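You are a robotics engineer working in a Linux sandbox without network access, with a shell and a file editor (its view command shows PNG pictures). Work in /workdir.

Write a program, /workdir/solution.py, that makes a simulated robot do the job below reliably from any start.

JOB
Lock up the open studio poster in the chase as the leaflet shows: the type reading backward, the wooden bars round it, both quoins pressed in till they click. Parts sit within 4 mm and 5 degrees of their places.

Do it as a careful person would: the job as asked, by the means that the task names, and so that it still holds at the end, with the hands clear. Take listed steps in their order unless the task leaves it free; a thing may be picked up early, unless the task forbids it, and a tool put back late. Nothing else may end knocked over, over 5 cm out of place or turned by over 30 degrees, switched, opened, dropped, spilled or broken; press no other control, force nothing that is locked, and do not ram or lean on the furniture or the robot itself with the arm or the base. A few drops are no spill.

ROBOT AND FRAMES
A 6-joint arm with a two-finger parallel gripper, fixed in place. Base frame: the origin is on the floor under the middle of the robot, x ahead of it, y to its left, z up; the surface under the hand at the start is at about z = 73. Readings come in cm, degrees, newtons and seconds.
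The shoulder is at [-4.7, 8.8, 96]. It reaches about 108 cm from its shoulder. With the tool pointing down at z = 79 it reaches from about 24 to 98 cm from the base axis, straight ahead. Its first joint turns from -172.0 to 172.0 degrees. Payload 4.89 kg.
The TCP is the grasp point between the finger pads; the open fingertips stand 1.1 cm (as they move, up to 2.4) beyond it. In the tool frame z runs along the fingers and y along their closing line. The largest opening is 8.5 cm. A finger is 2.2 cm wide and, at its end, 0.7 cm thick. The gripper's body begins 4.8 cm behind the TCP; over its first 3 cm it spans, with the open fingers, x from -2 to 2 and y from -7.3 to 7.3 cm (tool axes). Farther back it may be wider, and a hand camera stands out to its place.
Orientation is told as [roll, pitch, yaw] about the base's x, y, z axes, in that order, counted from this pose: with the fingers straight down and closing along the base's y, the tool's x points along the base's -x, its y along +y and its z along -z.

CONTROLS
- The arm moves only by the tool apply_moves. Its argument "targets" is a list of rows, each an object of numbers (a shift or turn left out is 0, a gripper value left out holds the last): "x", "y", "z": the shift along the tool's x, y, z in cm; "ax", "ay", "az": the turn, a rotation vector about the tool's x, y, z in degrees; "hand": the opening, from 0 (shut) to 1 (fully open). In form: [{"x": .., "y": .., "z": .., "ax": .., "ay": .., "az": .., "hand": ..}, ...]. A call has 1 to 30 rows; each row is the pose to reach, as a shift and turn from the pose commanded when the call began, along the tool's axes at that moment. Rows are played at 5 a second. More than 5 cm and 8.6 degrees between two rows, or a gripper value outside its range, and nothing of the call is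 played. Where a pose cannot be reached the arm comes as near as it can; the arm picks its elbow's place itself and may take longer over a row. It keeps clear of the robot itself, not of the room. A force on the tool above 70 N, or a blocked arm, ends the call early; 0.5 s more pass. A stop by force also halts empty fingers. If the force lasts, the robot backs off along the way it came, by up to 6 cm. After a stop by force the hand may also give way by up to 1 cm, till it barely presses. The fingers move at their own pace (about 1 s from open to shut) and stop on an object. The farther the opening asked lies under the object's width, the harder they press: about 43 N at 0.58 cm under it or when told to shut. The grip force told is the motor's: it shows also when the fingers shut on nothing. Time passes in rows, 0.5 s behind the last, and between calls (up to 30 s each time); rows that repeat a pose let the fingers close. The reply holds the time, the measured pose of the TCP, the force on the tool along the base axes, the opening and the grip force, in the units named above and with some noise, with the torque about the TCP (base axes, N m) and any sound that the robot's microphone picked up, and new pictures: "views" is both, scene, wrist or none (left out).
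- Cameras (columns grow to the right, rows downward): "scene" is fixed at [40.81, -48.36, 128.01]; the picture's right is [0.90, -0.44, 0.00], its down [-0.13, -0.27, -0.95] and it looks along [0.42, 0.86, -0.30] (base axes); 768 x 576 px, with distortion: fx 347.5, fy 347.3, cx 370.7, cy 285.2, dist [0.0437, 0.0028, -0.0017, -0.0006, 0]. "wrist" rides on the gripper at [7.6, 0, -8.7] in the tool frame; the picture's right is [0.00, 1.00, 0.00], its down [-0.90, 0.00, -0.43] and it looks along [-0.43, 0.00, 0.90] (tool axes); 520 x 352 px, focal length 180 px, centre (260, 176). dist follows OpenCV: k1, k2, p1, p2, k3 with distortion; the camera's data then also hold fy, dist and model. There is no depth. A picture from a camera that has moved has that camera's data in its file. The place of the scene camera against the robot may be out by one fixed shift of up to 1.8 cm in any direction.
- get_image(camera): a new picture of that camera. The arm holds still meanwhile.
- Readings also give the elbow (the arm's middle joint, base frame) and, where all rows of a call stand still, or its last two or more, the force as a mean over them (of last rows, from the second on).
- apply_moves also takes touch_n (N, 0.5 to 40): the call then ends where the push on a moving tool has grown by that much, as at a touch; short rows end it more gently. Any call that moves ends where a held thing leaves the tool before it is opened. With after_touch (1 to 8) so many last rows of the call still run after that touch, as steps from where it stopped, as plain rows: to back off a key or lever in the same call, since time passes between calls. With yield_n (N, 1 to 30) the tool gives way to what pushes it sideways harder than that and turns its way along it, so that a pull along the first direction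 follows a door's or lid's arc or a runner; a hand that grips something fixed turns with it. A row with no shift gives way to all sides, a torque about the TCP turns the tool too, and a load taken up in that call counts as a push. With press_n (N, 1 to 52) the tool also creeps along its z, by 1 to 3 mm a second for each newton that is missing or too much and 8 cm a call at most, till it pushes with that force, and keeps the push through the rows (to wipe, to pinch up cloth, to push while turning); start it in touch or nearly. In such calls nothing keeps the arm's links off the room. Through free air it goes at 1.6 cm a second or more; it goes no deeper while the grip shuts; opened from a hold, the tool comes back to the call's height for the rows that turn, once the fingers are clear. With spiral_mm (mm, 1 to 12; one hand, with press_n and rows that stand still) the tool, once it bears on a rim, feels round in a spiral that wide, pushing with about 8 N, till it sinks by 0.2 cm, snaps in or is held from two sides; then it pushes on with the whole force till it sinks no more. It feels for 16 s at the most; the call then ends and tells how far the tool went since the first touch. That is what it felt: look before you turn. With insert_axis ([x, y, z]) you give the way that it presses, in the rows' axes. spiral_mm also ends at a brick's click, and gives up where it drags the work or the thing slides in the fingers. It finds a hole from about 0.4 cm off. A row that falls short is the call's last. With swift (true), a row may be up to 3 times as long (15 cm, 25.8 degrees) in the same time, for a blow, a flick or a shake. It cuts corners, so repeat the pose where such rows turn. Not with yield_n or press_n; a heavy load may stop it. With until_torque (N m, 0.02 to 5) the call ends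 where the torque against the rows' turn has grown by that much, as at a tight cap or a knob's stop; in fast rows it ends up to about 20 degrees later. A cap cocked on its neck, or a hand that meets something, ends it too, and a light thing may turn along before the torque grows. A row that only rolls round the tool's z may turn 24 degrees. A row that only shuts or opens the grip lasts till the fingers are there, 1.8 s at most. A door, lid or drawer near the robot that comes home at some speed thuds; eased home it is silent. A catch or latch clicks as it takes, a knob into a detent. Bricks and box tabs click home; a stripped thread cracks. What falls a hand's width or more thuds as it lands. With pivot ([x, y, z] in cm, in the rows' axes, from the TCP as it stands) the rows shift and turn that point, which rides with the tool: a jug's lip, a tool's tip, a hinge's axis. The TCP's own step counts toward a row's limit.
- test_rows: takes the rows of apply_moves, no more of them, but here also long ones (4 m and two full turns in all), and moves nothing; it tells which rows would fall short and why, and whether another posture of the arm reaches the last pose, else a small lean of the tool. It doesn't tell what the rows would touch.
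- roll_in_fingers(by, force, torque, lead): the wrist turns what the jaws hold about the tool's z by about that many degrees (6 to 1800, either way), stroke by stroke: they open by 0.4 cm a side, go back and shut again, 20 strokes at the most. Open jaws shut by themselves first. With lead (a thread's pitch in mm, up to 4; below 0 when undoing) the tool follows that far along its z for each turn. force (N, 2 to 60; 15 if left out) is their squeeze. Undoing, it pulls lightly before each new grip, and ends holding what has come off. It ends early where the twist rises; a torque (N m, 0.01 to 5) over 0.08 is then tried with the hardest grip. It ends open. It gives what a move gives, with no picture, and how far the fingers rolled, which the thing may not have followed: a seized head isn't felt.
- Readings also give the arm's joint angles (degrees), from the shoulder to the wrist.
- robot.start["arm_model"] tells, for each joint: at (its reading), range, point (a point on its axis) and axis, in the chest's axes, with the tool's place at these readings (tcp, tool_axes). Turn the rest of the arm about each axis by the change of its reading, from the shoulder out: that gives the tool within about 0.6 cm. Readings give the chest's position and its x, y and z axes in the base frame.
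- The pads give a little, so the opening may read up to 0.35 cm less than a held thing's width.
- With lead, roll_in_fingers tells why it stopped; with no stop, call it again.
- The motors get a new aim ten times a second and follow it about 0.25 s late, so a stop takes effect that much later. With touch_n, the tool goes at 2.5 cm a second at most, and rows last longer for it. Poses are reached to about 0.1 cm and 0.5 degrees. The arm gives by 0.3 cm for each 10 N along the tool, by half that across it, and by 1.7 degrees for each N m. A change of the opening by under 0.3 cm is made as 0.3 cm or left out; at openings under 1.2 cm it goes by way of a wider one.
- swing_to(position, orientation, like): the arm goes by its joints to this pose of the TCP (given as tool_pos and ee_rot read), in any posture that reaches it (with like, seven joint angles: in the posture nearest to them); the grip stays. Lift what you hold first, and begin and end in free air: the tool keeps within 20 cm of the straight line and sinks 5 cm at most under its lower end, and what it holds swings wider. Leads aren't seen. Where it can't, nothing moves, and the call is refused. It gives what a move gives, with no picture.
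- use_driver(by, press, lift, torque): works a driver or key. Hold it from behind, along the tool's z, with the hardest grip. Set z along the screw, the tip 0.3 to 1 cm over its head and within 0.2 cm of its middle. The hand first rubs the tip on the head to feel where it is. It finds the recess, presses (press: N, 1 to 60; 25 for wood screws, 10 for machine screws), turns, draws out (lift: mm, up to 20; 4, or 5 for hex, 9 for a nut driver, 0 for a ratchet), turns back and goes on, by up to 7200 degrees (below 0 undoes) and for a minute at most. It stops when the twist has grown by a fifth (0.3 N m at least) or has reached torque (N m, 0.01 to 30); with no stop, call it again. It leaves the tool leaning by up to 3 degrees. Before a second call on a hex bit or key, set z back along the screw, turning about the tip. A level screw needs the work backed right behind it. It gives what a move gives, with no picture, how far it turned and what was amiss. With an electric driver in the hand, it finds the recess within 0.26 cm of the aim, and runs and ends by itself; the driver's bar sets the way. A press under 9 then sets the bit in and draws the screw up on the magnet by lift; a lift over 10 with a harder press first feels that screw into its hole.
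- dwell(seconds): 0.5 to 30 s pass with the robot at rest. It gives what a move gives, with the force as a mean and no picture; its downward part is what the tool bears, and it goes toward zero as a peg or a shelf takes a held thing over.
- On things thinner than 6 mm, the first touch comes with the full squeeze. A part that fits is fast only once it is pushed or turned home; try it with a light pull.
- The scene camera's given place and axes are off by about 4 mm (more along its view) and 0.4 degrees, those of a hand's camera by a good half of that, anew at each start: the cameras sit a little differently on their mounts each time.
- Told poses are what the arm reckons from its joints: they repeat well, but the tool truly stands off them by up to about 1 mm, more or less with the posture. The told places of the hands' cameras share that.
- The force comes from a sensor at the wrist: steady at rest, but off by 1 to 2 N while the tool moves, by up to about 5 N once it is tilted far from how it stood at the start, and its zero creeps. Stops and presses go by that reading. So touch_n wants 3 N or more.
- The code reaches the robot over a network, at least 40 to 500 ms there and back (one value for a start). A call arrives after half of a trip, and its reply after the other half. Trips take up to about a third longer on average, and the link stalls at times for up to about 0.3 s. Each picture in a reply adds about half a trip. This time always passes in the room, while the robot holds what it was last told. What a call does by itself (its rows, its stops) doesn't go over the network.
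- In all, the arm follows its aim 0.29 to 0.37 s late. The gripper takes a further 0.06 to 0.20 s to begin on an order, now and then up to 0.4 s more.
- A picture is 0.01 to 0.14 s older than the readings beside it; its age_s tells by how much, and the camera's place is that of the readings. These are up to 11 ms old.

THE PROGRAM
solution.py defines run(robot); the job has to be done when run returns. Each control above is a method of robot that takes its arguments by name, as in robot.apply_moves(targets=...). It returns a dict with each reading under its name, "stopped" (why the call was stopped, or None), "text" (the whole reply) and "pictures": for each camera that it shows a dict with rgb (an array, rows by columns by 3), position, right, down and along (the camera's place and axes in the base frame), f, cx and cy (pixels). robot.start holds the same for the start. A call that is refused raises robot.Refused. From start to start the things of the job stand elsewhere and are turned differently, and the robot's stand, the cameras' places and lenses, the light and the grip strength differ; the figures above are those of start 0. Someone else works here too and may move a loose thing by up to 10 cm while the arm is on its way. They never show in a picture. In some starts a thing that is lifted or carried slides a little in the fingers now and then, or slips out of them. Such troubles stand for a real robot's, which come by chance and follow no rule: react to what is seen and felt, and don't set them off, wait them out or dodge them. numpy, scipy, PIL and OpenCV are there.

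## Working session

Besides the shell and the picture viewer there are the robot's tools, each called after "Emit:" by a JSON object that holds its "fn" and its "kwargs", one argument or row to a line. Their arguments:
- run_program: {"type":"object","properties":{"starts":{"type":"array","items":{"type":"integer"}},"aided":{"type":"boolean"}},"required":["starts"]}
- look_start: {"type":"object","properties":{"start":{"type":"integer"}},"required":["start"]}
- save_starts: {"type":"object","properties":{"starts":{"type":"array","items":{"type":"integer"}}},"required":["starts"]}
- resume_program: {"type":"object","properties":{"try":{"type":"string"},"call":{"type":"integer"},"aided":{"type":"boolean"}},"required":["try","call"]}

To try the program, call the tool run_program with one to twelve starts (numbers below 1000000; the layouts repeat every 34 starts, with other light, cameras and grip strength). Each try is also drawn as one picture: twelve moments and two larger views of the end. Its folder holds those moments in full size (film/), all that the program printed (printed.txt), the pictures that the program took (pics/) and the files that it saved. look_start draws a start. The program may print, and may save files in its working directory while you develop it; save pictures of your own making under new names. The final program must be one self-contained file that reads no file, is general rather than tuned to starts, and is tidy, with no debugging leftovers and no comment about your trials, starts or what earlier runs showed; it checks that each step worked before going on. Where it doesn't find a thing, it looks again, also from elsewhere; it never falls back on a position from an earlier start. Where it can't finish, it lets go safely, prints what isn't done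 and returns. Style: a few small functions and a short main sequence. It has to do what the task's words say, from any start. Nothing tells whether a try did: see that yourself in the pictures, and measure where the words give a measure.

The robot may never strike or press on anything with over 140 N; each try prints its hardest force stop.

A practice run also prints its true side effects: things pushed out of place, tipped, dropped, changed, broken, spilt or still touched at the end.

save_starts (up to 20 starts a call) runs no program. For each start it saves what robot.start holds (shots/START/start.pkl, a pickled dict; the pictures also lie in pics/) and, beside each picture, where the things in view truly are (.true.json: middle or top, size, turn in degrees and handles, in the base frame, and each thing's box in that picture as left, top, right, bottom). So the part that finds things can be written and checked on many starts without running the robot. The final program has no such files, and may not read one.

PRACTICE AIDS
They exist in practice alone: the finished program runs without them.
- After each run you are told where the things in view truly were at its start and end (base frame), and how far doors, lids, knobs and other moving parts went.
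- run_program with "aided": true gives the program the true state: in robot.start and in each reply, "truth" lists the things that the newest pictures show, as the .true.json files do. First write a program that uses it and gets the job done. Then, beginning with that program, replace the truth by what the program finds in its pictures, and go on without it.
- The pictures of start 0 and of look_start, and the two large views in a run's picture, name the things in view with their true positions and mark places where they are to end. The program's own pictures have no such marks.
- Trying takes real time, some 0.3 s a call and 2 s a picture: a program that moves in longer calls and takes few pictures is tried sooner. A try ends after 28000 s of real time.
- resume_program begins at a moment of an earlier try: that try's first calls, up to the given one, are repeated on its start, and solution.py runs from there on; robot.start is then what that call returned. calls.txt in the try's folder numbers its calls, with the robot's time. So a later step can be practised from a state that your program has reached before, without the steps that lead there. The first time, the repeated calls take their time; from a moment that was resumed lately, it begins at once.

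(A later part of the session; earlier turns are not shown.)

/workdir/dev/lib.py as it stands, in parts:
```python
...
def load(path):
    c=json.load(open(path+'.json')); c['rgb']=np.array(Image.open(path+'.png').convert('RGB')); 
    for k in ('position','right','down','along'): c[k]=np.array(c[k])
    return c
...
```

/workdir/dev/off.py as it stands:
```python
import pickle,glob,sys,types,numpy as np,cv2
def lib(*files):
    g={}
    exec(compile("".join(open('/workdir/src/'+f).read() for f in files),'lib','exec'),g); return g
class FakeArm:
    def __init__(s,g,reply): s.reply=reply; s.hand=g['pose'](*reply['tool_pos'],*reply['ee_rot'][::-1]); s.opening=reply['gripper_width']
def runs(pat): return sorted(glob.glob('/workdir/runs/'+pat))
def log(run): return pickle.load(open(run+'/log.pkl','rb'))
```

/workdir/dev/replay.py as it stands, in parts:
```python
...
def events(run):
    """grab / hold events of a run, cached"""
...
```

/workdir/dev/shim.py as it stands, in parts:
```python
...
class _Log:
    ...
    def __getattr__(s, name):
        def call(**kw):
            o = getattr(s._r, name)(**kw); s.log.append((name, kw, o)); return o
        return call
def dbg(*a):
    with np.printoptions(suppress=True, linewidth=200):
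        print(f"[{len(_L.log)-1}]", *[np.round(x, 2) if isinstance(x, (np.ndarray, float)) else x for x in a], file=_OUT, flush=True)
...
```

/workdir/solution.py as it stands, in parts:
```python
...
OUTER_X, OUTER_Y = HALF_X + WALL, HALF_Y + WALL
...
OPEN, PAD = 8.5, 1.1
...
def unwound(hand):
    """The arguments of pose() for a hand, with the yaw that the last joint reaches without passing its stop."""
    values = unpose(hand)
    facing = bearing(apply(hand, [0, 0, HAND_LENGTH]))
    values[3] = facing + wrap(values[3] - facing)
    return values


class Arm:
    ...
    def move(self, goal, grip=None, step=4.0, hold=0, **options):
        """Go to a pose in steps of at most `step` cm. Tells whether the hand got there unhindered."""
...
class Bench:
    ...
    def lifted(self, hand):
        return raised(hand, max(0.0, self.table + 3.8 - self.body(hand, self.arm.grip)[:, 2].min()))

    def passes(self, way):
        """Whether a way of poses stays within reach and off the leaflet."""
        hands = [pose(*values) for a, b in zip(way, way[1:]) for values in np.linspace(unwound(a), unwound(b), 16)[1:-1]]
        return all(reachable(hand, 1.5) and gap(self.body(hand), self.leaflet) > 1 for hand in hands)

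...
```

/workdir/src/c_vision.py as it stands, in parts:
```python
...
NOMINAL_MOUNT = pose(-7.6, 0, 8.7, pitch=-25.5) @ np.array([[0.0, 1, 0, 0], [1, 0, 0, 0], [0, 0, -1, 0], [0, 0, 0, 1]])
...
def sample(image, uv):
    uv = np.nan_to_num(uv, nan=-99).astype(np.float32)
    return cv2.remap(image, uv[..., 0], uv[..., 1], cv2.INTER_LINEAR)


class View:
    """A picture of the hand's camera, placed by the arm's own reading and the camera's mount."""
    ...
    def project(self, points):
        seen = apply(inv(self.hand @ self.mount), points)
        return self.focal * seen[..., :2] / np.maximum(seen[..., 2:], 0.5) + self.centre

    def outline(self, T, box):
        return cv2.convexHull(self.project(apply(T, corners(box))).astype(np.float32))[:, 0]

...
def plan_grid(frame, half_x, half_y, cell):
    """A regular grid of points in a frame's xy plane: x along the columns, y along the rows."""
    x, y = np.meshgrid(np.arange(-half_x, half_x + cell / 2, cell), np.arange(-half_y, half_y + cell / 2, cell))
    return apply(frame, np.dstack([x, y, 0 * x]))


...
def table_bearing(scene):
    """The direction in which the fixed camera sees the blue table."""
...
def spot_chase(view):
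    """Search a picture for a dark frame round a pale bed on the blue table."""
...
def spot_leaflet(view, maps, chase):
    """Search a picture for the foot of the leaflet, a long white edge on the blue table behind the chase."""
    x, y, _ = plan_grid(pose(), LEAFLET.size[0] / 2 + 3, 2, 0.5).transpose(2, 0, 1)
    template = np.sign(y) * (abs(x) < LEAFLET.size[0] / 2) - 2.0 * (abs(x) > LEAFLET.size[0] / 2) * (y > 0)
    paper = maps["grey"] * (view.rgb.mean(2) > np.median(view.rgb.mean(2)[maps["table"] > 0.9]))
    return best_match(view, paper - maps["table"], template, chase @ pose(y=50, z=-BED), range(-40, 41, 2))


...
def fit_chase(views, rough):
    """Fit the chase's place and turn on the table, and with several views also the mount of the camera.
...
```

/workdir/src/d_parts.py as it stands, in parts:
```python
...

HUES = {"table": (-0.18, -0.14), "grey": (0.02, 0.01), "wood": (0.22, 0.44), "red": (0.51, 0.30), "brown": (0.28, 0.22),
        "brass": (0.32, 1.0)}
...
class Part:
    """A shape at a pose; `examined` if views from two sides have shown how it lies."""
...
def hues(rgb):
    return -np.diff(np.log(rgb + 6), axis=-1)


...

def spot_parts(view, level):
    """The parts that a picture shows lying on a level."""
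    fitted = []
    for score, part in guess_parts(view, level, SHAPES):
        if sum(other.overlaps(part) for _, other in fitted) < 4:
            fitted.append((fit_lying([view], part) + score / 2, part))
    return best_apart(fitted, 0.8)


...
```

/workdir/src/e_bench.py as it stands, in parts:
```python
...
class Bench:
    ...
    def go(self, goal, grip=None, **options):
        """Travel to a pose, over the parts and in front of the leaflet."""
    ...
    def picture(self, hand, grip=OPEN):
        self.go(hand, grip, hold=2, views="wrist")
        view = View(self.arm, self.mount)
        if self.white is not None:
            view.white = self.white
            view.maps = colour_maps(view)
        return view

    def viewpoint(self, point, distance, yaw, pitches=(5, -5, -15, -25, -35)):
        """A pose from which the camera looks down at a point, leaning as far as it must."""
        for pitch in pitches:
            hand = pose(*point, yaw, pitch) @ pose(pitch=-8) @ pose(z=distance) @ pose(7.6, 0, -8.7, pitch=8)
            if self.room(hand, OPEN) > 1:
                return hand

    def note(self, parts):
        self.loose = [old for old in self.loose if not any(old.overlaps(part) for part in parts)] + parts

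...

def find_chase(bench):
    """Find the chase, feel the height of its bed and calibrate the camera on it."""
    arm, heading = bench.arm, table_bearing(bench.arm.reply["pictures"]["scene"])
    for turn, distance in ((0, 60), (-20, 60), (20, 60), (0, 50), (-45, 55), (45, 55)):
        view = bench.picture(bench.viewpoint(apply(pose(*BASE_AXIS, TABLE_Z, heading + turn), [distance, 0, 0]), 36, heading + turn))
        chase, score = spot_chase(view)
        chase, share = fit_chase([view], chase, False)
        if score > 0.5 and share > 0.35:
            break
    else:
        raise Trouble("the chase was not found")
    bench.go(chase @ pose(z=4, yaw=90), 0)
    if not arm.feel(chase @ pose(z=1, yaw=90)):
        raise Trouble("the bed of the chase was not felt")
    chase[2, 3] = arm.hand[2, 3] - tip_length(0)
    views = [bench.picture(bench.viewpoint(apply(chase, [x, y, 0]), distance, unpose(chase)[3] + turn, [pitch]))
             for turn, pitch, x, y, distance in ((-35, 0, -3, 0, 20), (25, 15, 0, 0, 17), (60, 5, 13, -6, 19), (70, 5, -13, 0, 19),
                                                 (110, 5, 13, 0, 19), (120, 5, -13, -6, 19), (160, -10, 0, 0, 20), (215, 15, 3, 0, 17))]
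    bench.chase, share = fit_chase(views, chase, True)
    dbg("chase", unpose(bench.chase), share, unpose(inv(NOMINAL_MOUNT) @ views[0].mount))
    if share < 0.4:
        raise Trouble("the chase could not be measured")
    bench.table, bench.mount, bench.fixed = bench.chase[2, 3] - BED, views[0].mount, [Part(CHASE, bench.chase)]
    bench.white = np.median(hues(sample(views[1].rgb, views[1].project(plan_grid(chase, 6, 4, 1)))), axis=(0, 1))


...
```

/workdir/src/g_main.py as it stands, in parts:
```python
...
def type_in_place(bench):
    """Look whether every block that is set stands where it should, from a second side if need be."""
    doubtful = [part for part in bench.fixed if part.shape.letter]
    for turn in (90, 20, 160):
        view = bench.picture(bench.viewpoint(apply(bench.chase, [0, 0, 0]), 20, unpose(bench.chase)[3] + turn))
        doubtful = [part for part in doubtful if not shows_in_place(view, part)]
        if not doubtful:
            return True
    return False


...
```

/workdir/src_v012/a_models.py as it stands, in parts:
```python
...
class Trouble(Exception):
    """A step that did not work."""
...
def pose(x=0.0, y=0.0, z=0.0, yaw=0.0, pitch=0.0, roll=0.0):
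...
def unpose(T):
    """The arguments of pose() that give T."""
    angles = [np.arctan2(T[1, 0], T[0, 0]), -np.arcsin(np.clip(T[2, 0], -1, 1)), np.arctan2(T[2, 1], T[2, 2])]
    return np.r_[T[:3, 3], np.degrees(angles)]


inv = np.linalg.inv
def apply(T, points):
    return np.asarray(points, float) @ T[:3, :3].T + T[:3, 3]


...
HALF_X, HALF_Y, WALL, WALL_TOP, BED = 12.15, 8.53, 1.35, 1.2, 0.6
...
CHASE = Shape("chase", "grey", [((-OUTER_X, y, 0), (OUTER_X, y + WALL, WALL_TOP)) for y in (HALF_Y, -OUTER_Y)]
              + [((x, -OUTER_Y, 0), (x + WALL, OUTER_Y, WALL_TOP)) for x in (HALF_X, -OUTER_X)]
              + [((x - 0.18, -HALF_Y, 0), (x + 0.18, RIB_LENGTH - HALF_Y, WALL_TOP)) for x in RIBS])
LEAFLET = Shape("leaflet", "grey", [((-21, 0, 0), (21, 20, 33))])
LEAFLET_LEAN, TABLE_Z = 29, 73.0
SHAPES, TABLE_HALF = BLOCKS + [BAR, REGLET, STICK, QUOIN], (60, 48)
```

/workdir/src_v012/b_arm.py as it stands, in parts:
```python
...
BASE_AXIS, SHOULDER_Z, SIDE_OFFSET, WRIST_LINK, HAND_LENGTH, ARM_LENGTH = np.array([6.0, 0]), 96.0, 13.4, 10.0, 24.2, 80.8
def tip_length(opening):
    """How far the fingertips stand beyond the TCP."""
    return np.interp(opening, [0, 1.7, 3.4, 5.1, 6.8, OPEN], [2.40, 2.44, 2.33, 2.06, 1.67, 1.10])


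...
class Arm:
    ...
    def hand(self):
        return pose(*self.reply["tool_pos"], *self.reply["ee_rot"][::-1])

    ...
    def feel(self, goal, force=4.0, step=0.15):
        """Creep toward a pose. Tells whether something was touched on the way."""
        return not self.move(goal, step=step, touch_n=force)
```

View /workdir/runs/015_start10/film.png

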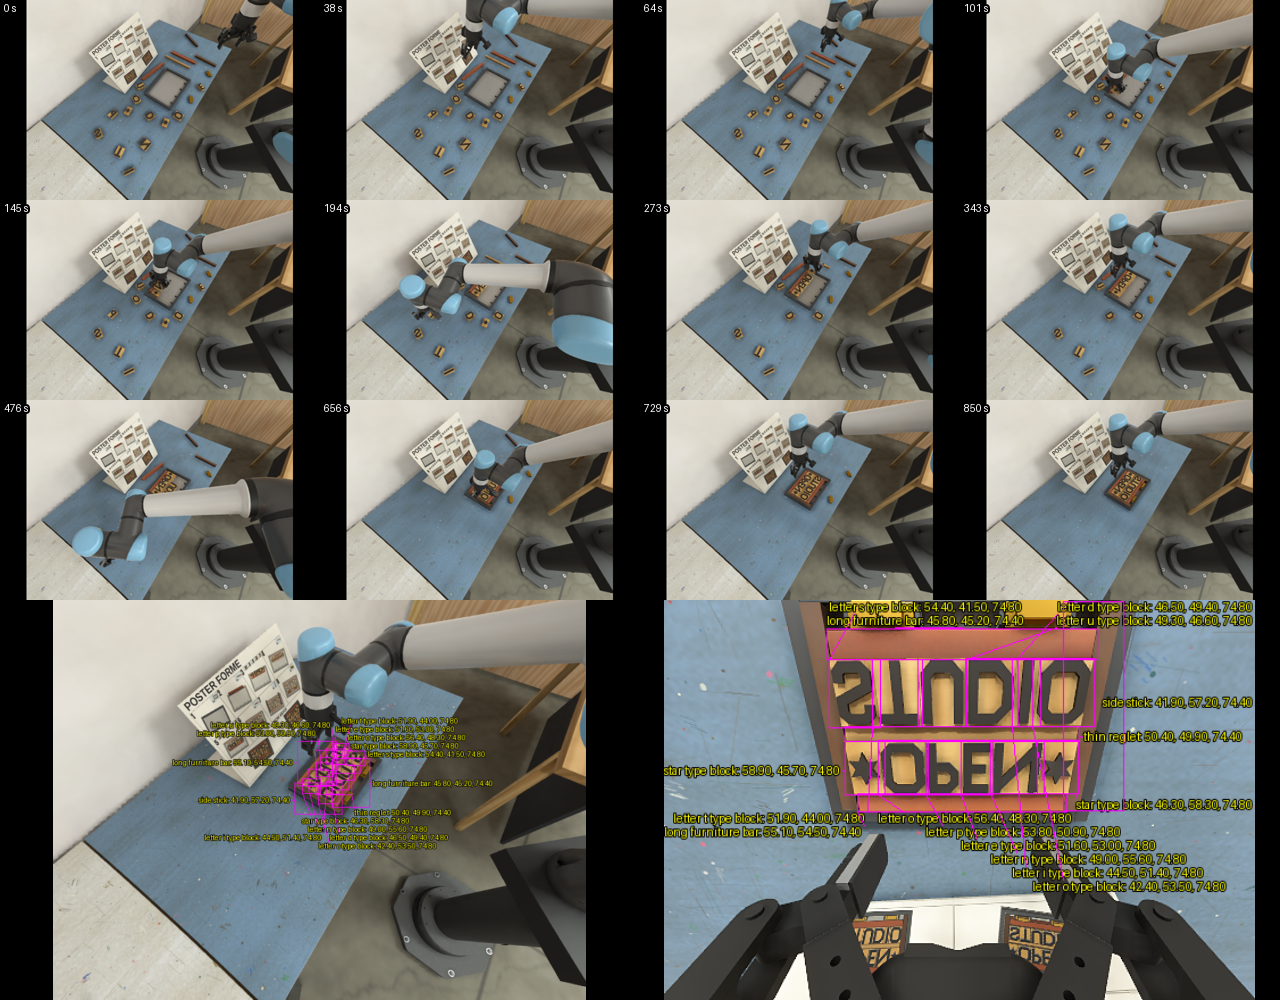

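View /workdir/dev/leaf1.png

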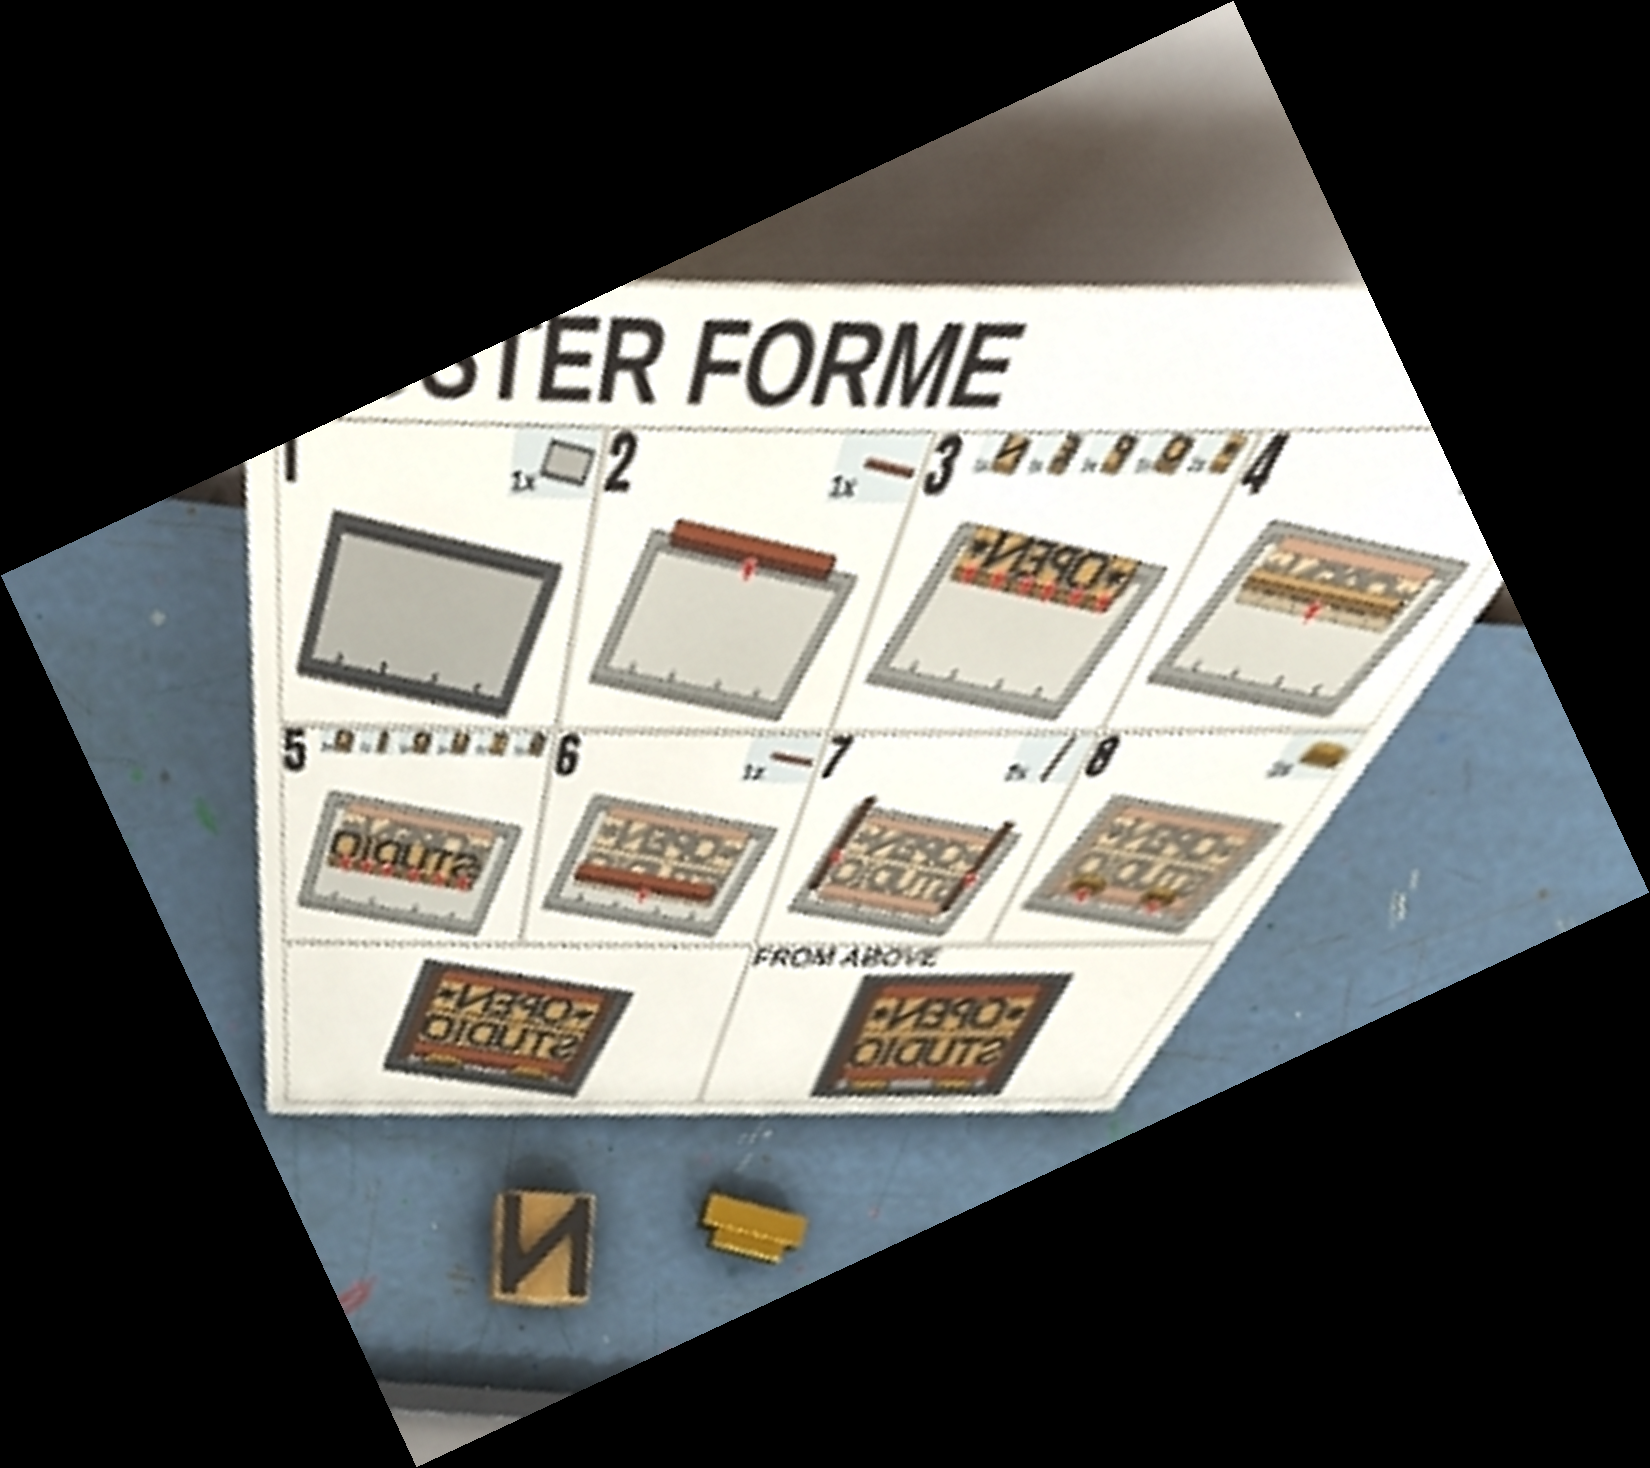

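```bash
cd /workdir && ls -la dev/*.png; ls runs | tr '\n' ' '; ls shots | tr '\n' ' '
```

```text
-rw-r--r-- 1 agent agent 1508251 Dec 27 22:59 dev/leaf1.png
-rw-r--r-- 1 agent agent  642194 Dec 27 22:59 dev/leaf14.png
-rw-r--r-- 1 agent agent  465274 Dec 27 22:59 dev/leaf4.png
-rw-r--r-- 1 agent agent 1068473 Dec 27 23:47 dev/m1.png
-rw-r--r-- 1 agent agent  571742 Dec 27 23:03 dev/m2.png
-rw-r--r-- 1 agent agent 1769581 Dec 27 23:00 dev/m3.png
-rw-r--r-- 1 agent agent  880161 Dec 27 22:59 dev/o.png
-rw-r--r-- 1 agent agent 2556627 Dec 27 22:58 dev/sheet0.png
-rw-r--r-- 1 agent agent 2687012 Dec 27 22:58 dev/sheet1.png
002_start1 003_start0 004_start0 005_start0 006_start0 007_start0 008_start1 008_start11 008_start16 008_start18 008_start3 008_start5 008_start9 009_start0 010_start0 011_start1 012_start11 012_start2 012_start3 012_start4 012_start5 013_start11 013_start3 013_start4 013_start5 014_start11 014_start3 014_start4 014_start5 015_start10 015_start5 015_start6 015_start7 015_start8 015_start9 0 1 10 11 12 13 14 15 16 17 18 19 2 3 4 5 6 7 8 9 
```

```bash
cd /workdir && python - <<'E'
p='src/e_bench.py'; s=open(p).read()
i=s.index('def find_chase(')
s=s[:i]+'''def measure_chase(bench, chase):
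    """Feel the height of the chase's bed and calibrate the camera on its outline. Tells whether that worked."""
    bench.go(chase @ pose(z=4, yaw=90), 0)
    if not bench.arm.feel(chase @ pose(z=1, yaw=90)):
        return False
    chase[2, 3] = bench.arm.hand[2, 3] - tip_length(0)
    views = list(bench.pictures((apply(chase, [x, y, 0]), distance, unpose(chase)[3] + turn, [pitch]) for turn, pitch, x, y, distance in (
        (-35, 0, -3, 0, 20), (25, 15, 0, 0, 17), (60, 5, 13, -6, 19), (70, 5, -13, 0, 19),
        (110, 5, 13, 0, 19), (120, 5, -13, -6, 19), (160, -10, 0, 0, 20), (215, 15, 3, 0, 17))))
    share, chase, mount = fit_chase(views, chase) if len(views) > 4 else (0, None, None)
    dbg("chase", unpose(chase), share, unpose(inv(NOMINAL_MOUNT) @ mount), len(views))
    if share > 0.45:
        bench.chase, bench.table, bench.mount, bench.fixed = chase, chase[2, 3] - BED, mount, [Part(CHASE, chase)]
        bench.white = np.median(hues(sample(views[1].rgb, views[1].project(plan_grid(chase, 6, 4, 1)))), axis=(0, 1))
    return share > 0.45


def find_chase(bench):
    heading = table_bearing(bench.arm.reply["pictures"]["scene"])
    for view in bench.pictures((apply(pose(*BASE_AXIS, TABLE_Z, heading + turn), [distance, 0, 0]), 36, heading + turn)
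                               for turn, distance in ((0, 60), (-15, 60), (15, 60), (0, 50), (-40, 55), (40, 55))):
        chase, score = spot_chase(view)
        share, chase, _ = fit_chase([view], chase)
        if score > 0.5 and share > 0.3 and measure_chase(bench, chase):
            return
    raise Trouble("the chase was not found")


def find_leaflet(bench):
    for view in bench.pictures((apply(bench.chase, [x, y, 0]), 30, unpose(bench.chase)[3] + 90, [-8])
                               for x, y in ((0, 12), (-8, 12), (8, 12), (0, 4))):
        foot, score = spot_leaflet(view, view.maps, bench.chase)
        dbg("leaflet", unpose(inv(bench.chase) @ foot), float(score))
        if score > 0.6:
            bench.leaflet = [Part(LEAFLET, foot @ pose(roll=-LEAFLET_LEAN))]
            return
    raise Trouble("the leaflet was not found")
'''
s=s.replace('''    def note(self, parts):''','''    def pictures(self, aims):
        """Pictures, one after the other, for those arguments of viewpoint() that the hand can follow."""
        return (self.picture(hand) for hand in itertools.starmap(self.viewpoint, aims) if hand is not None)

    def note(self, parts):''')
open(p,'w').write(s)
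p='src/g_main.py'; s=open(p).read()
s=s.replace('''    for turn in (90, 20, 160):
        view = bench.picture(bench.viewpoint(apply(bench.chase, [0, 0, 0]), 20, unpose(bench.chase)[3] + turn))
''','''    for view in bench.pictures((apply(bench.chase, [0, -1.5, 0]), 20, unpose(bench.chase)[3] + turn) for turn in (90, 20, 160)):
''')
open(p,'w').write(s)
E
cat dev/bm.py; cat dev/why.py; cat dev/rep.py; grep -h leaflet\ \\[ runs/01*/dbg.txt
```

```text
from off import *
from PIL import Image
globals().update(lib('a_models.py','b_arm.py','c_vision.py','d_parts.py')); G=globals()
ims=[]; cache={}
for a in sys.argv[1:]:
    run,i,*c=a.split(':'); i=int(i); run=runs(run)[0]
    L=cache.get(run) or log(run); cache[run]=L; st=pickle.load(open(run+'/state3.pkl','rb'))[1]
    v=View(FakeArm(G,L[i][2]),st['mount']); v.white=st['white']; m=v.maps=colour_maps(v)
    c=tuple(map(float,c)) or (260.,170.)
    f=lambda im:cv2.resize(cv2.getRectSubPix(im.astype(np.float32),(96,64),c),None,fx=2.6,fy=2.6,interpolation=cv2.INTER_CUBIC).clip(0,255).astype(np.uint8)
    ims.append(np.vstack([f(v.rgb),f(np.dstack([m['brass']*255]*3)),f(np.dstack([contrast(v,'brass')*2+100]*3))]))
while len(ims)%6: ims.append(0*ims[0])
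Image.fromarray(np.vstack([np.hstack(ims[i:i+6]) for i in range(0,len(ims),6)])).save('/tmp/m.png')
from off import *
G=lib('a_models.py','b_arm.py','c_vision.py','d_parts.py'); G['dbg']=lambda *a:0; globals().update(G)
np.set_printoptions(precision=2,suppress=True,linewidth=200)
run=runs(sys.argv[1])[0]; L=log(run); st=pickle.load(open(run+'/state3.pkl','rb'))[1]
v=View(FakeArm(G,L[int(sys.argv[2])][2]),st['mount']); v.white=st['white']; v.maps=colour_maps(v)
for s,p in guess_parts(v,st['table'],SHAPES)[:6]: print(round(float(s),2),p.shape.name,unpose(inv(st['chase'])@p.T),round(fit_lying([v],p),2),round(float(agreement(v,p)),2))
for a in sys.argv[3:]:
    x,y=map(int,a.split(',')); c=v.rgb[y-2:y+3,x-2:x+3].mean((0,1)); print(a,c,hues(c)-v.white,{k:round(float(m[y,x]),2) for k,m in v.maps.items() if m[y,x]>0.05})
print(v.white)
from off import *
import re
for run in sys.argv[1:]:
    L=log(run); print('==',run,len(L),'calls',open(run+'/printed.txt').read().strip().replace('\n',' | ')[:200])
    last=''; nl=0
    for l in open(run+'/dbg.txt'):
        w=l.split()
        if len(w)<2: continue
        if w[1]=='grab': last=' '.join(w[2:4])
        nums=[float(x) for x in re.findall(r'-?\d+\.\d*',l)]
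        show=w[1] in('TROUBLE','not','FINAL','NOTE','laid') or not l.startswith('[') or 'False\n' in l and w[1]=='detour'
        if w[1]=='survey': show=w[2]!='19'; l=l.replace("'",'').replace(',','')
        if w[1]=='top': show=not -0.1<nums[2]<0.3
        if w[1]=='press': show='snap' not in l
        if w[1]=='examine': show=w[2]!='quoin' or len(nums)<6 or abs(nums[4])>0.1 or abs(nums[5])%90>0.1
        if w[1]=='hold': show=nums[0]<0.5 or abs(nums[1])>0.16 or (nums[6]<-0.2 and nums[4]>nums[0]-0.03)
        if w[1]=='lay': show=w[3]=='True' or nums[0]>1.45; l=' '.join(l.split('] [')[0].split())
        if w[1]=='push': show='True' in l
        if show: print(' '.join(l.split())[:150], '<'+last+'>' if w[1] in('hold','lay') else '')
    for i,(n,k,o) in enumerate(L):
        if o.get('heard') and o['heard']!='snap': print('  heard',i,o['heard'])
        if 'out of reach' in o['text']: print('  reach',i)
[14] leaflet [-0.  23.  -0.6 -0.  -0.   0. ] 0.82
[14] leaflet [ 4.84 23.77 -0.6   4.   -0.    0.  ] 0.83
[14] leaflet [  5.33  21.42  -0.6  -16.    -0.     0.  ] 0.82
[14] leaflet [  7.31  21.87  -0.6  -12.    -0.     0.  ] 0.81
[14] leaflet [ 0.82 23.99 -0.6   4.   -0.    0.  ] 0.82
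[14] leaflet [-7.34 23.95 -0.6  -4.   -0.    0.  ] 0.83
[14] leaflet [-0.63 24.96 -0.6   2.   -0.    0.  ] 0.83
[14] leaflet [  5.33  21.42  -0.6  -16.    -0.     0.  ] 0.82
[14] leaflet [ 0.82 23.99 -0.6   4.   -0.    0.  ] 0.82
[14] leaflet [-7.34 23.95 -0.6  -4.   -0.    0.  ] 0.84
[14] leaflet [-0.63 24.96 -0.6   2.   -0.    0.  ] 0.84
[14] leaflet [  5.33  21.42  -0.6  -16.    -0.     0.  ] 0.82
[14] leaflet [ 0.82 23.99 -0.6   4.   -0.    0.  ] 0.82
[14] leaflet [-7.34 23.95 -0.6  -4.   -0.    0.  ] 0.83
[14] leaflet [-0.63 24.96 -0.6   2.   -0.    0.  ] 0.84
[14] leaflet [ 1.45 22.03 -0.6   4.   -0.    0.  ] 0.81
[14] leaflet [-0.63 24.96 -0.6   2.   -0.    0.  ] 0.84
[14] leaflet [ 2.63 24.89 -0.6  -2.   -0.    0.  ] 0.83
[14] leaflet [ 9.95 20.3  -0.6  -6.   -0.    0.  ] 0.8
[14] leaflet [-7.59 23.72 -0.6   2.   -0.    0.  ] 0.82
```

```bash
cd /workdir/dev && cat > hue.py <<'E'
from replay import *
globals().update(lib('a_models.py','b_arm.py','c_vision.py','d_parts.py')); G=globals()
np.set_printoptions(suppress=True,precision=2,linewidth=200)
S={s.name:s for s in SHAPES}; H={}
for run in runs('01[45]_start*')+runs('012_start2')+runs('011_start1'):
    if run.endswith('015_start6'): continue
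    L=log(run)
    ev=[e for e in events(run) if e[0]=='grab' and S[e[2]].size[0]>10]
    for tag,i,name,T,mount,white,chase in ev:
        for j in list(range(14,24))+[i]:
            if 'wrist' not in L[j][2].get('pictures',{}): continue
            v=View(FakeArm(G,L[j][2]),mount); s=S[name]
            uv=v.project(apply(T,[[x,0,1.6] for x in np.linspace(-7,7,8)]))
            ok=sample(v.free,uv[None])[0]>.99
            if ok.all() and np.linalg.norm(v.eye-T[:3,3])<42:
                h=hues(sample(cv2.GaussianBlur(v.rgb,(0,0),.6),uv[None])[0])-white
                H.setdefault(name,[]).append((np.median(h,0),run[-11:],j,h.min(0)))
import matplotlib; matplotlib.use('Agg')
E
python - <<'E'
exec(open('hue.py').read().replace("import matplotlib; matplotlib.use('Agg')",""))
for n,l in H.items():
    a=np.array([x[0] for x in l]); a=a[a[:,0]>0]; print(n,len(a)); print(np.percentile(a,[0,5,25,50,75,95,100],axis=0).T)
    if 'stick' in n: print(sorted([(x[0].astype(float).round(2).tolist(),x[1],x[2]) for x in l if x[0][0]>0])[:12])
E
```

```text
The forme is locked up.
cpu 35
The forme is locked up.
cpu 30
The forme is locked up.
cpu 29
Stopped: the quoin could not be put in. Not done: set quoins, check forme
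cpu 34
The forme is locked up.
cpu 32
The forme is locked up.
cpu 20
The forme is locked up.
cpu 27
The forme is locked up.
cpu 22
The forme is locked up.
cpu 28
furniture bar 75
[[0.47 0.49 0.51 0.52 0.52 0.53 0.54]
 [0.24 0.26 0.28 0.31 0.32 0.33 0.33]]
reglet 38
[[0.2  0.21 0.21 0.21 0.22 0.22 0.22]
 [0.36 0.38 0.39 0.4  0.41 0.41 0.42]]
side stick 72
[[0.15 0.24 0.25 0.26 0.27 0.28 0.28]
 [0.07 0.19 0.21 0.21 0.22 0.23 0.24]]
[([0.15, 0.07], '/015_start8', 21), ([0.23, 0.18], '/014_start5', 277), ([0.23, 0.18], '/015_start5', 253), ([0.24, 0.18], '/014_start4', 21), ([0.24, 0.19], '/014_start5', 21), ([0.24, 0.19], '/015_start5', 21), ([0.24, 0.2], '/015_start7', 21), ([0.25, 0.2], '/014_start4', 313), ([0.25, 0.2], '/015_start8', 23), ([0.25, 0.2], '/015_start8', 286), ([0.25, 0.2], '/015_start9', 22), ([0.25, 0.21], '/011_start1', 22)]
```

```bash
cd /workdir/dev && cat > reg.py <<'E'
from replay import *
from multiprocessing import Pool
np.set_printoptions(suppress=True,precision=2,linewidth=200)
def job(a):
    run,mods=a
    G=lib('a_models.py','b_arm.py','c_vision.py','d_parts.py'); exec(mods,G)
    L=log(run); st=pickle.load(open(run+'/state3.pkl','rb'))[1]
    S={s.name:s for s in G['SHAPES']}; truth=[G['Part'](S[e[2]],e[3]) for e in events(run) if e[0]=='grab']
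    good=wrong=stick=0; W=[]
    for j in range(14,24):
        if 'wrist' not in L[j][2].get('pictures',{}): continue
        v=G['View'](FakeArm(G,L[j][2]),st['mount']); v.white=st['white']; v.maps=G['colour_maps'](v)
        for p in G['spot_parts'](v,st['table']):
            l=G['apply'](np.linalg.inv(st['chase']),p.middle)
            if abs(l[0])>60 or abs(l[1])>48 or (abs(l[0])<13.5 and abs(l[1])<9.9): continue
            if any(t.shape is p.shape and np.linalg.norm(t.middle-p.middle)<1.2 for t in truth): good+=1; stick+=p.shape.name=='side stick'
            else: wrong+=1; W.append((p.shape.name[-5:],j,*l[:2].round().astype(int).tolist()))
    return good,stick,wrong,W
R=[r for r in runs('015_start*')+runs('014_start[134]*')+runs('012_start2')+runs('011_start1') if not r.endswith('015_start6')]
for mods in sys.argv[1:]:
    o=Pool(2).map(job,[(r,mods) for r in R]); print(mods,np.sum([x[:3] for x in o],0))
    for r,x in zip(R,o): print('  ',r[-11:],x[:3],str(x[3]).replace("'",'').replace(' ','')[:230])
E
OMP_NUM_THREADS=1 python reg.py 'pass' 'HUES["brown"]=(0.23,0.17)' 2>&1 | grep -v "locked\|^cpu"; python why.py 014_start11 304
```

```text
pass [516  61  10]
   015_start10 (50, 5, 2) [(eglet,22,23,5),(stick,23,50,7)]
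   /015_start5 (48, 6, 1) [(eglet,21,5,12)]
   /015_start7 (54, 8, 0) []
   /015_start8 (52, 7, 1) [(ebar,15,30,1)]
   /015_start9 (45, 5, 0) []
   014_start11 (51, 8, 0) []
   /014_start3 (51, 5, 1) [(terI,17,-20,-5)]
   /014_start4 (56, 5, 1) [(ebar,21,6,15)]
   /012_start2 (54, 6, 3) [(terI,17,-21,-6),(ebar,17,-2,14),(ebar,21,6,15)]
   /011_start1 (55, 6, 1) [(terD,16,-27,11)]
HUES["brown"]=(0.23,0.17) [517  61  15]
   015_start10 (50, 5, 2) [(eglet,22,23,5),(stick,23,50,7)]
   /015_start5 (48, 6, 1) [(eglet,21,5,12)]
   /015_start7 (55, 8, 1) [(stick,20,36,7)]
   /015_start8 (51, 7, 2) [(ebar,15,30,1),(terD,16,-18,9)]
   /015_start9 (45, 5, 2) [(terP,17,-29,-7),(eglet,21,7,16)]
   014_start11 (52, 8, 0) []
   /014_start3 (51, 5, 2) [(eglet,15,19,5),(terI,17,-20,-5)]
   /014_start4 (56, 5, 1) [(ebar,21,6,15)]
   /012_start2 (54, 6, 3) [(terI,17,-21,-6),(ebar,17,-2,14),(ebar,21,6,15)]
   /011_start1 (55, 6, 1) [(terD,16,-27,11)]
0.85 quoin [45.45 -2.17  0.2  70.06 -0.   90.  ] 0.86 0.83
0.79 quoin [46.53 -2.63 -0.6  75.06 -0.    0.  ] 0.78 0.86
0.32 quoin [  48.17   -1.64    0.2  -119.94   -0.     90.  ] 0.53 0.7
0.3 quoin [47.45 -1.35 -0.6  50.06 -0.    0.  ] 0.69 0.76
0.26 quoin [44.8  -3.46  0.2  60.06 -0.   90.  ] 0.28 0.56
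0.18 side stick [ 38.8    8.04  -0.6  101.06  -0.     0.  ] 0.78 0.58
[0.03 0.03]
```

```bash
cd /workdir && sed -i 's/"brown": (0.28, 0.22)/"brown": (0.23, 0.19)/' src/d_parts.py && cd dev && cat > slips.py <<'E'
from off import *
import re
globals().update(lib('a_models.py'))
np.set_printoptions(suppress=True,precision=1,linewidth=200)
for run in runs(sys.argv[1]):
    try: L=log(run); st=pickle.load(open(sorted(glob.glob(run+'/state[3-9].pkl'))[-1],'rb'))[1]
    except Exception: continue
    grabs=[(int(l[1:l.index(']')]),' '.join(l.split()[2:4])) for l in open(run+'/dbg.txt') if '] grab' in l]
    for i,(n,k,o) in enumerate(L):
        if 'left the tool' in (o.get('stopped') or ''):
            g,name=[x for x in grabs if x[0]<i][-1]
            loc=lambda o:apply(inv(st['chase']),o['tool_pos'])
            print(run[-12:],i,name,'calls after grip',i-g-3,'dt',round(o['time_s']-L[g+3][2]['time_s'],1),loc(L[g+3][2]),loc(o),re.search(r'row \d+',o['stopped'])[0],len(k['targets']))
E
python slips.py '01*'
```

```text
/012_start11 144 letter O calls after grip 2 dt 3.9 [-40.  -11.6   2.7] [-14.7  -4.1   6.6] row 10 14
/013_start11 175 letter D calls after grip 1 dt 1.5 [-31.    2.    2.7] [-31.    2.    6.4] row 3 3
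/013_start11 207 letter U calls after grip 1 dt 1.5 [-48.9  -5.1   2.7] [-48.9  -5.    6.5] row 3 3
/013_start11 446 quoin fetch calls after grip 1 dt 1.4 [32.8 -5.   3.2] [32.7 -5.   7.2] row 3 3
s/013_start4 178 letter D calls after grip 1 dt 1.8 [-49.3  14.8   2.2] [-49.2  14.8   6. ] row 3 3
s/013_start4 461 quoin fetch calls after grip 2 dt 5.1 [ 37.8 -15.1   2.1] [ 35.9 -11.6   6.1] row 12 23
/014_start11 221 letter S calls after grip 4 dt 11.8 [-29.5  29.5   2. ] [-25.3   7.    5.7] row 3 3
/014_start11 272 side stick calls after grip 2 dt 2.6 [27.4 -1.5  2.8] [14.3 -0.5  6.7] row 4 12
s/014_start4 196 letter D calls after grip 1 dt 2.0 [-49.3  14.8   2.2] [-49.2  14.8   6.1] row 3 3
/015_start10 49 letter N calls after grip 1 dt 1.4 [-37.6  -9.4   2.7] [-37.6  -9.4   6.5] row 3 3
/015_start10 189 letter U calls after grip 1 dt 1.3 [-10.   15.7   2.6] [-10.   15.7   6.5] row 3 3
/015_start10 233 letter S calls after grip 2 dt 3.9 [-36.9   3.    2.8] [-18.    0.8   6.6] row 10 25
/015_start10 337 quoin right calls after grip 1 dt 1.4 [  1.1 -17.4   1.9] [  1.1 -17.4   5.7] row 3 3
s/015_start7 333 quoin fit calls after grip 1 dt 1.6 [ 22.  -13.9   3.4] [ 22.1 -13.9   7.2] row 3 3
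s/015_start7 344 quoin fit calls after grip 2 dt 2.1 [ 22.1 -13.9   3.4] [ 22.1 -13.9   7.2] row 1 7
s/015_start9 95 letter O calls after grip 2 dt 4.1 [-27.4 -15.3   2.7] [-15.3  -8.4   6.6] row 8 23
```

```bash
cd /workdir && cat >> dev/shim.py <<'E'
_DROP_P = 0
_dropped, _open_last, _rng = set(), [False], [None]
_check_hold = check_hold
def check_hold(bench, hand):
    arm = bench.arm
    if _rng[0] is None: _rng[0] = np.random.default_rng(int(abs(bench.chase[0, 3] * 1000 + bench.white[0] * 1e5)) + len(_L.log))
    rng, key = _rng[0], len(bench.fixed)
    if key not in _dropped:
        _dropped.add(key)
        if rng.random() < _DROP_P:
            a, b = unwound(bench.lifted(arm.aim)), unwound(bench.lifted(hand))
            way = [pose(*(a + (b - a) * f)) for f in np.linspace(0.05, 1, 60)]
            way = [h for h in way if np.all(abs(apply(inv(bench.chase), h[:3, 3])[:2]) < [OUTER_X + 1.5, OUTER_Y + 1.5])]
            if way and bench.passes([pose(*a), pose(*b)]):
                _open_last[0] = (bench.width + 0.8) / OPEN
                goal = way[rng.integers(len(way))]
                arm.move(goal)
                dbg("NOTE drop", bench.held.shape.name, unpose(inv(bench.chase) @ goal @ bench.held.T)[:4].round(1))
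                raise Trouble("induced drop")
    _check_hold(bench, hand)
E
python - <<'E'
p='/workdir/dev/shim.py'; s=open(p).read()
s=s.replace('''        def call(**kw):
''','''        def call(**kw):
            if _open_last[0]:
                kw["targets"][-1]["hand"] = _open_last[0]; _open_last[0] = False
''')
open(p,'w').write(s)
E
cat > build.sh <<'E'
#!/bin/bash
# [DROP=p] build.sh [state.pkl]
cd /workdir; cat src/[a-g]_*.py dev/shim.py > solution.py
[ -n "$DROP" ] && echo "_DROP_P = $DROP" >> solution.py
if [ -n "$1" ]; then python - "$1" >> solution.py <<'P'
import sys,zlib,base64
print("import zlib as _z, base64 as _b\n_RESUME = _pk.loads(_z.decompress(_b.b64decode(%r)))"%base64.b64encode(zlib.compress(open(sys.argv[1],'rb').read())))
P
fi
python -c "exec(open('solution.py').read(),{})"
E
DROP=0.5 ./build.sh
```

```text
(no output)
```

Emit:
{"fn": "run_program", "kwargs": {
  "starts": [6,12,13,14],
  "aided": true
}}

```text
start 6: the program ran to its end; ended at 721 s after 269 calls; force stops 0; side effects: none; picture: runs/016_start6/film.png
truly, at the start (base frame, cm): long furniture bar middle [70.5, 41.7, 73.8], turned 41.0 degrees; star type block middle [34.8, 76.3, 74.2], turned -90.0 degrees; letter o type block middle [28.8, 61.9, 74.2], turned 101.0 degrees; letter p type block middle [19.0, 68.0, 74.2], turned 88.0 degrees; letter e type block middle [30.0, 47.3, 74.2], turned 116.0 degrees; letter n type block middle [52.5, 69.1, 74.2], turned 9.0 degrees; star type block middle [16.9, 59.9, 74.2], turned -128.0 degrees; thin reglet middle [46.8, 32.9, 73.8], turned -42.0 degrees; letter s type block middle [40.0, 87.0, 74.2], turned 105.0 degrees; letter t type block middle [24.9, 81.6, 74.2], turned -160.0 degrees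; letter u type block middle [69.6, 54.3, 74.2], turned -29.0 degrees; letter d type block middle [24.4, 52.9, 74.2], turned -80.0 degrees; letter i type block middle [42.1, 68.4, 74.2], turned 44.0 degrees; letter o type block middle [48.5, 82.9, 74.2], turned 56.0 degrees; long furniture bar middle [76.6, 37.6, 73.8], turned 37.0 degrees; side stick middle [79.9, 31.3, 73.8], turned -121.0 degrees
truly, at the end (base frame, cm): long furniture bar middle [70.5, 41.7, 73.8], turned 41.0 degrees; star type block middle [46.2, 58.2, 74.8], turned 135.0 degrees; letter o type block middle [28.8, 61.9, 74.2], turned 101.0 degrees; letter p type block middle [19.0, 68.0, 74.2], turned 88.0 degrees; letter e type block middle [40.5, 50.6, 74.8], turned 39.0 degrees; letter n type block middle [48.9, 55.4, 74.8], turned -45.0 degrees; star type block middle [16.9, 59.9, 74.2], turned -128.0 degrees; thin reglet middle [46.8, 32.9, 73.8], turned -42.0 degrees; letter s type block middle [40.0, 87.0, 74.2], turned 105.0 degrees; letter t type block middle [24.9, 81.6, 74.2], turned -160.0 degrees; letter u type block middle [69.6, 54.3, 74.2], turned -29.0 degrees; letter d type block middle [24.4, 52.9, 74.2], turned -80.0 degrees; letter i type block middle [42.1, 68.4, 74.2], turned 44.0 degrees; letter o type block middle [48.5, 82.9, 74.2], turned 56.0 degrees; long furniture bar middle [55.3, 54.2, 74.4], turned -45.0 degrees; side stick middle [79.9, 31.3, 73.8], turned -121.0 degrees
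Stopped: the letter E could not be put in. Not done: set upper line, set reglet, set lower line, set bottom bar, set sticks, set quoins, check forme
cpu 64

start 12: the program ran to its end; ended at 1104 s after 425 calls; force stops 0; side effects: none; picture: runs/016_start12/film.png
truly, at the start (base frame, cm): long furniture bar middle [70.8, 22.8, 73.8], turned 48.0 degrees; star type block middle [39.6, 43.3, 74.2], turned 44.0 degrees; letter o type block middle [45.2, 52.1, 74.2], turned 173.0 degrees; letter p type block middle [51.1, 78.5, 74.2], turned 89.0 degrees; letter e type block middle [32.7, 72.7, 74.2], turned 47.0 degrees; letter n type block middle [70.1, 53.7, 74.2], turned -57.0 degrees; star type block middle [47.9, 66.3, 74.2], turned 150.0 degrees; thin reglet middle [90.0, 37.2, 73.8], turned 41.0 degrees; letter s type block middle [43.8, 29.0, 74.2], turned 8.0 degrees; letter t type block middle [25.3, 50.4, 74.2], turned -40.0 degrees; letter u type block middle [23.9, 58.8, 74.2], turned 131.0 degrees; letter d type block middle [50.8, 59.3, 74.2], turned 120.0 degrees; letter i type block middle [33.6, 52.8, 74.2], turned -29.0 degrees; letter o type block middle [24.4, 75.5, 74.2], turned -102.0 degrees; long furniture bar middle [87.7, 20.2, 73.8], turned 52.0 degrees; side stick middle [81.1, -0.4, 73.8], turned -86.0 degrees
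truly, at the end (base frame, cm): long furniture bar middle [70.8, 22.8, 73.8], turned 48.0 degrees; star type block middle [57.1, 47.5, 74.8], turned -45.0 degrees; letter o type block middle [67.2, 37.5, 74.8], turned 135.0 degrees; letter p type block middle [64.6, 40.1, 74.8], turned -45.0 degrees; letter e type block middle [62.4, 42.2, 74.8], turned -45.0 degrees; letter n type block middle [59.8, 44.8, 74.8], turned -45.0 degrees; star type block middle [69.8, 34.9, 74.8], turned 135.0 degrees; thin reglet middle [61.3, 39.0, 74.4], turned 135.0 degrees; letter s type block middle [43.8, 29.0, 74.2], turned 8.0 degrees; letter t type block middle [25.3, 50.4, 74.2], turned -40.0 degrees; letter u type block middle [48.8, 41.9, 76.5], turned -5.0 degrees; letter d type block middle [57.3, 38.4, 74.8], turned -45.0 degrees; letter i type block middle [55.2, 40.6, 74.8], turned -44.0 degrees; letter o type block middle [52.7, 43.1, 74.8], turned 134.0 degrees; long furniture bar middle [66.0, 43.6, 74.4], turned 135.0 degrees; side stick middle [81.1, -0.4, 73.8], turned -86.0 degrees
Stopped: the letter U could not be put in. Not done: set lower line, set bottom bar, set sticks, set quoins, check forme
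cpu 65

start 13: the program ran to its end; ended at 636 s after 237 calls; force stops 0; side effects: none; picture: runs/016_start13/film.png
truly, at the start (base frame, cm): long furniture bar middle [59.7, 54.4, 73.8], turned 123.0 degrees; star type block middle [13.1, 69.3, 74.2], turned 110.0 degrees; letter o type block middle [20.2, 54.7, 74.2], turned -32.0 degrees; letter p type block middle [17.1, 89.9, 74.2], turned 73.0 degrees; letter e type block middle [34.8, 81.2, 74.2], turned 102.0 degrees; letter n type block middle [37.5, 66.0, 74.2], turned -54.0 degrees; star type block middle [5.4, 75.6, 74.2], turned 27.0 degrees; thin reglet middle [55.2, 30.7, 73.8], turned 48.0 degrees; letter s type block middle [43.5, 71.5, 74.2], turned -15.0 degrees; letter t type block middle [27.4, 60.2, 74.2], turned -143.0 degrees; letter u type block middle [27.1, 41.8, 74.2], turned 104.0 degrees; letter d type block middle [27.2, 90.5, 74.2], turned 70.0 degrees; letter i type block middle [10.4, 58.7, 74.2], turned 20.0 degrees; letter o type block middle [14.6, 81.1, 74.2], turned -99.0 degrees; long furniture bar middle [61.8, 31.3, 73.8], turned 45.0 degrees; side stick middle [87.7, 21.7, 73.8], turned 85.0 degrees
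truly, at the end (base frame, cm): 
Stopped: the letter P could not be put in. Not done: set upper line, set reglet, set lower line, set bottom bar, set sticks, set quoins, check forme
cpu 52

start 14: the program ran to its end; ended at 1397 s after 614 calls; force stops 0; side effects: none; picture: runs/016_start14/film.png
truly, at the start (base frame, cm): long furniture bar middle [52.3, 46.9, 73.8], turned 38.0 degrees; star type block middle [16.5, 83.8, 74.2], turned 111.0 degrees; letter o type block middle [-3.3, 77.3, 74.2], turned 48.0 degrees; letter p type block middle [-2.5, 87.5, 74.2], turned 65.0 degrees; letter e type block middle [27.6, 76.8, 74.2], turned 169.0 degrees; letter n type block middle [34.1, 81.2, 74.2], turned -103.0 degrees; star type block middle [-13.0, 82.0, 74.2], turned 90.0 degrees; thin reglet middle [57.0, 44.5, 73.8], turned 48.0 degrees; letter s type block middle [11.0, 73.0, 74.2], turned -114.0 degrees; letter t type block middle [-0.4, 68.8, 74.2], turned -170.0 degrees; letter u type block middle [51.7, 65.2, 74.2], turned 67.0 degrees; letter d type block middle [23.8, 88.9, 74.2], turned -12.0 degrees; letter i type block middle [16.1, 52.9, 74.2], turned -130.0 degrees; letter o type block middle [3.9, 90.5, 74.2], turned 42.0 degrees; long furniture bar middle [67.9, 44.1, 73.8], turned -125.0 degrees; side stick middle [62.3, 19.2, 73.8], turned 88.0 degrees
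truly, at the end (base frame, cm): long furniture bar middle [40.9, 61.6, 74.4], turned -45.0 degrees; star type block middle [32.2, 65.4, 74.8], turned -45.0 degrees; letter o type block middle [42.2, 55.4, 74.8], turned -45.0 degrees; letter p type block middle [39.6, 58.0, 74.8], turned -45.0 degrees; letter e type block middle [37.5, 60.1, 74.8], turned -45.0 degrees; letter n type block middle [34.9, 62.7, 74.8], turned -45.0 degrees; star type block middle [44.8, 52.8, 74.8], turned 135.0 degrees; thin reglet middle [36.3, 56.9, 74.4], turned -45.0 degrees; letter s type block middle [40.3, 48.6, 74.8], turned 135.0 degrees; letter t type block middle [37.8, 51.0, 74.8], turned -45.0 degrees; letter u type block middle [35.2, 53.7, 74.8], turned -45.0 degrees; letter d type block middle [32.4, 56.4, 74.8], turned -45.0 degrees; letter i type block middle [30.4, 58.5, 74.8], turned 135.0 degrees; letter o type block middle [28.2, 60.6, 74.8], turned -45.0 degrees; long furniture bar middle [31.6, 52.2, 74.4], turned 135.0 degrees; side stick middle [43.6, 48.3, 74.4], turned 45.0 degrees
The forme is locked up.
cpu 63
```

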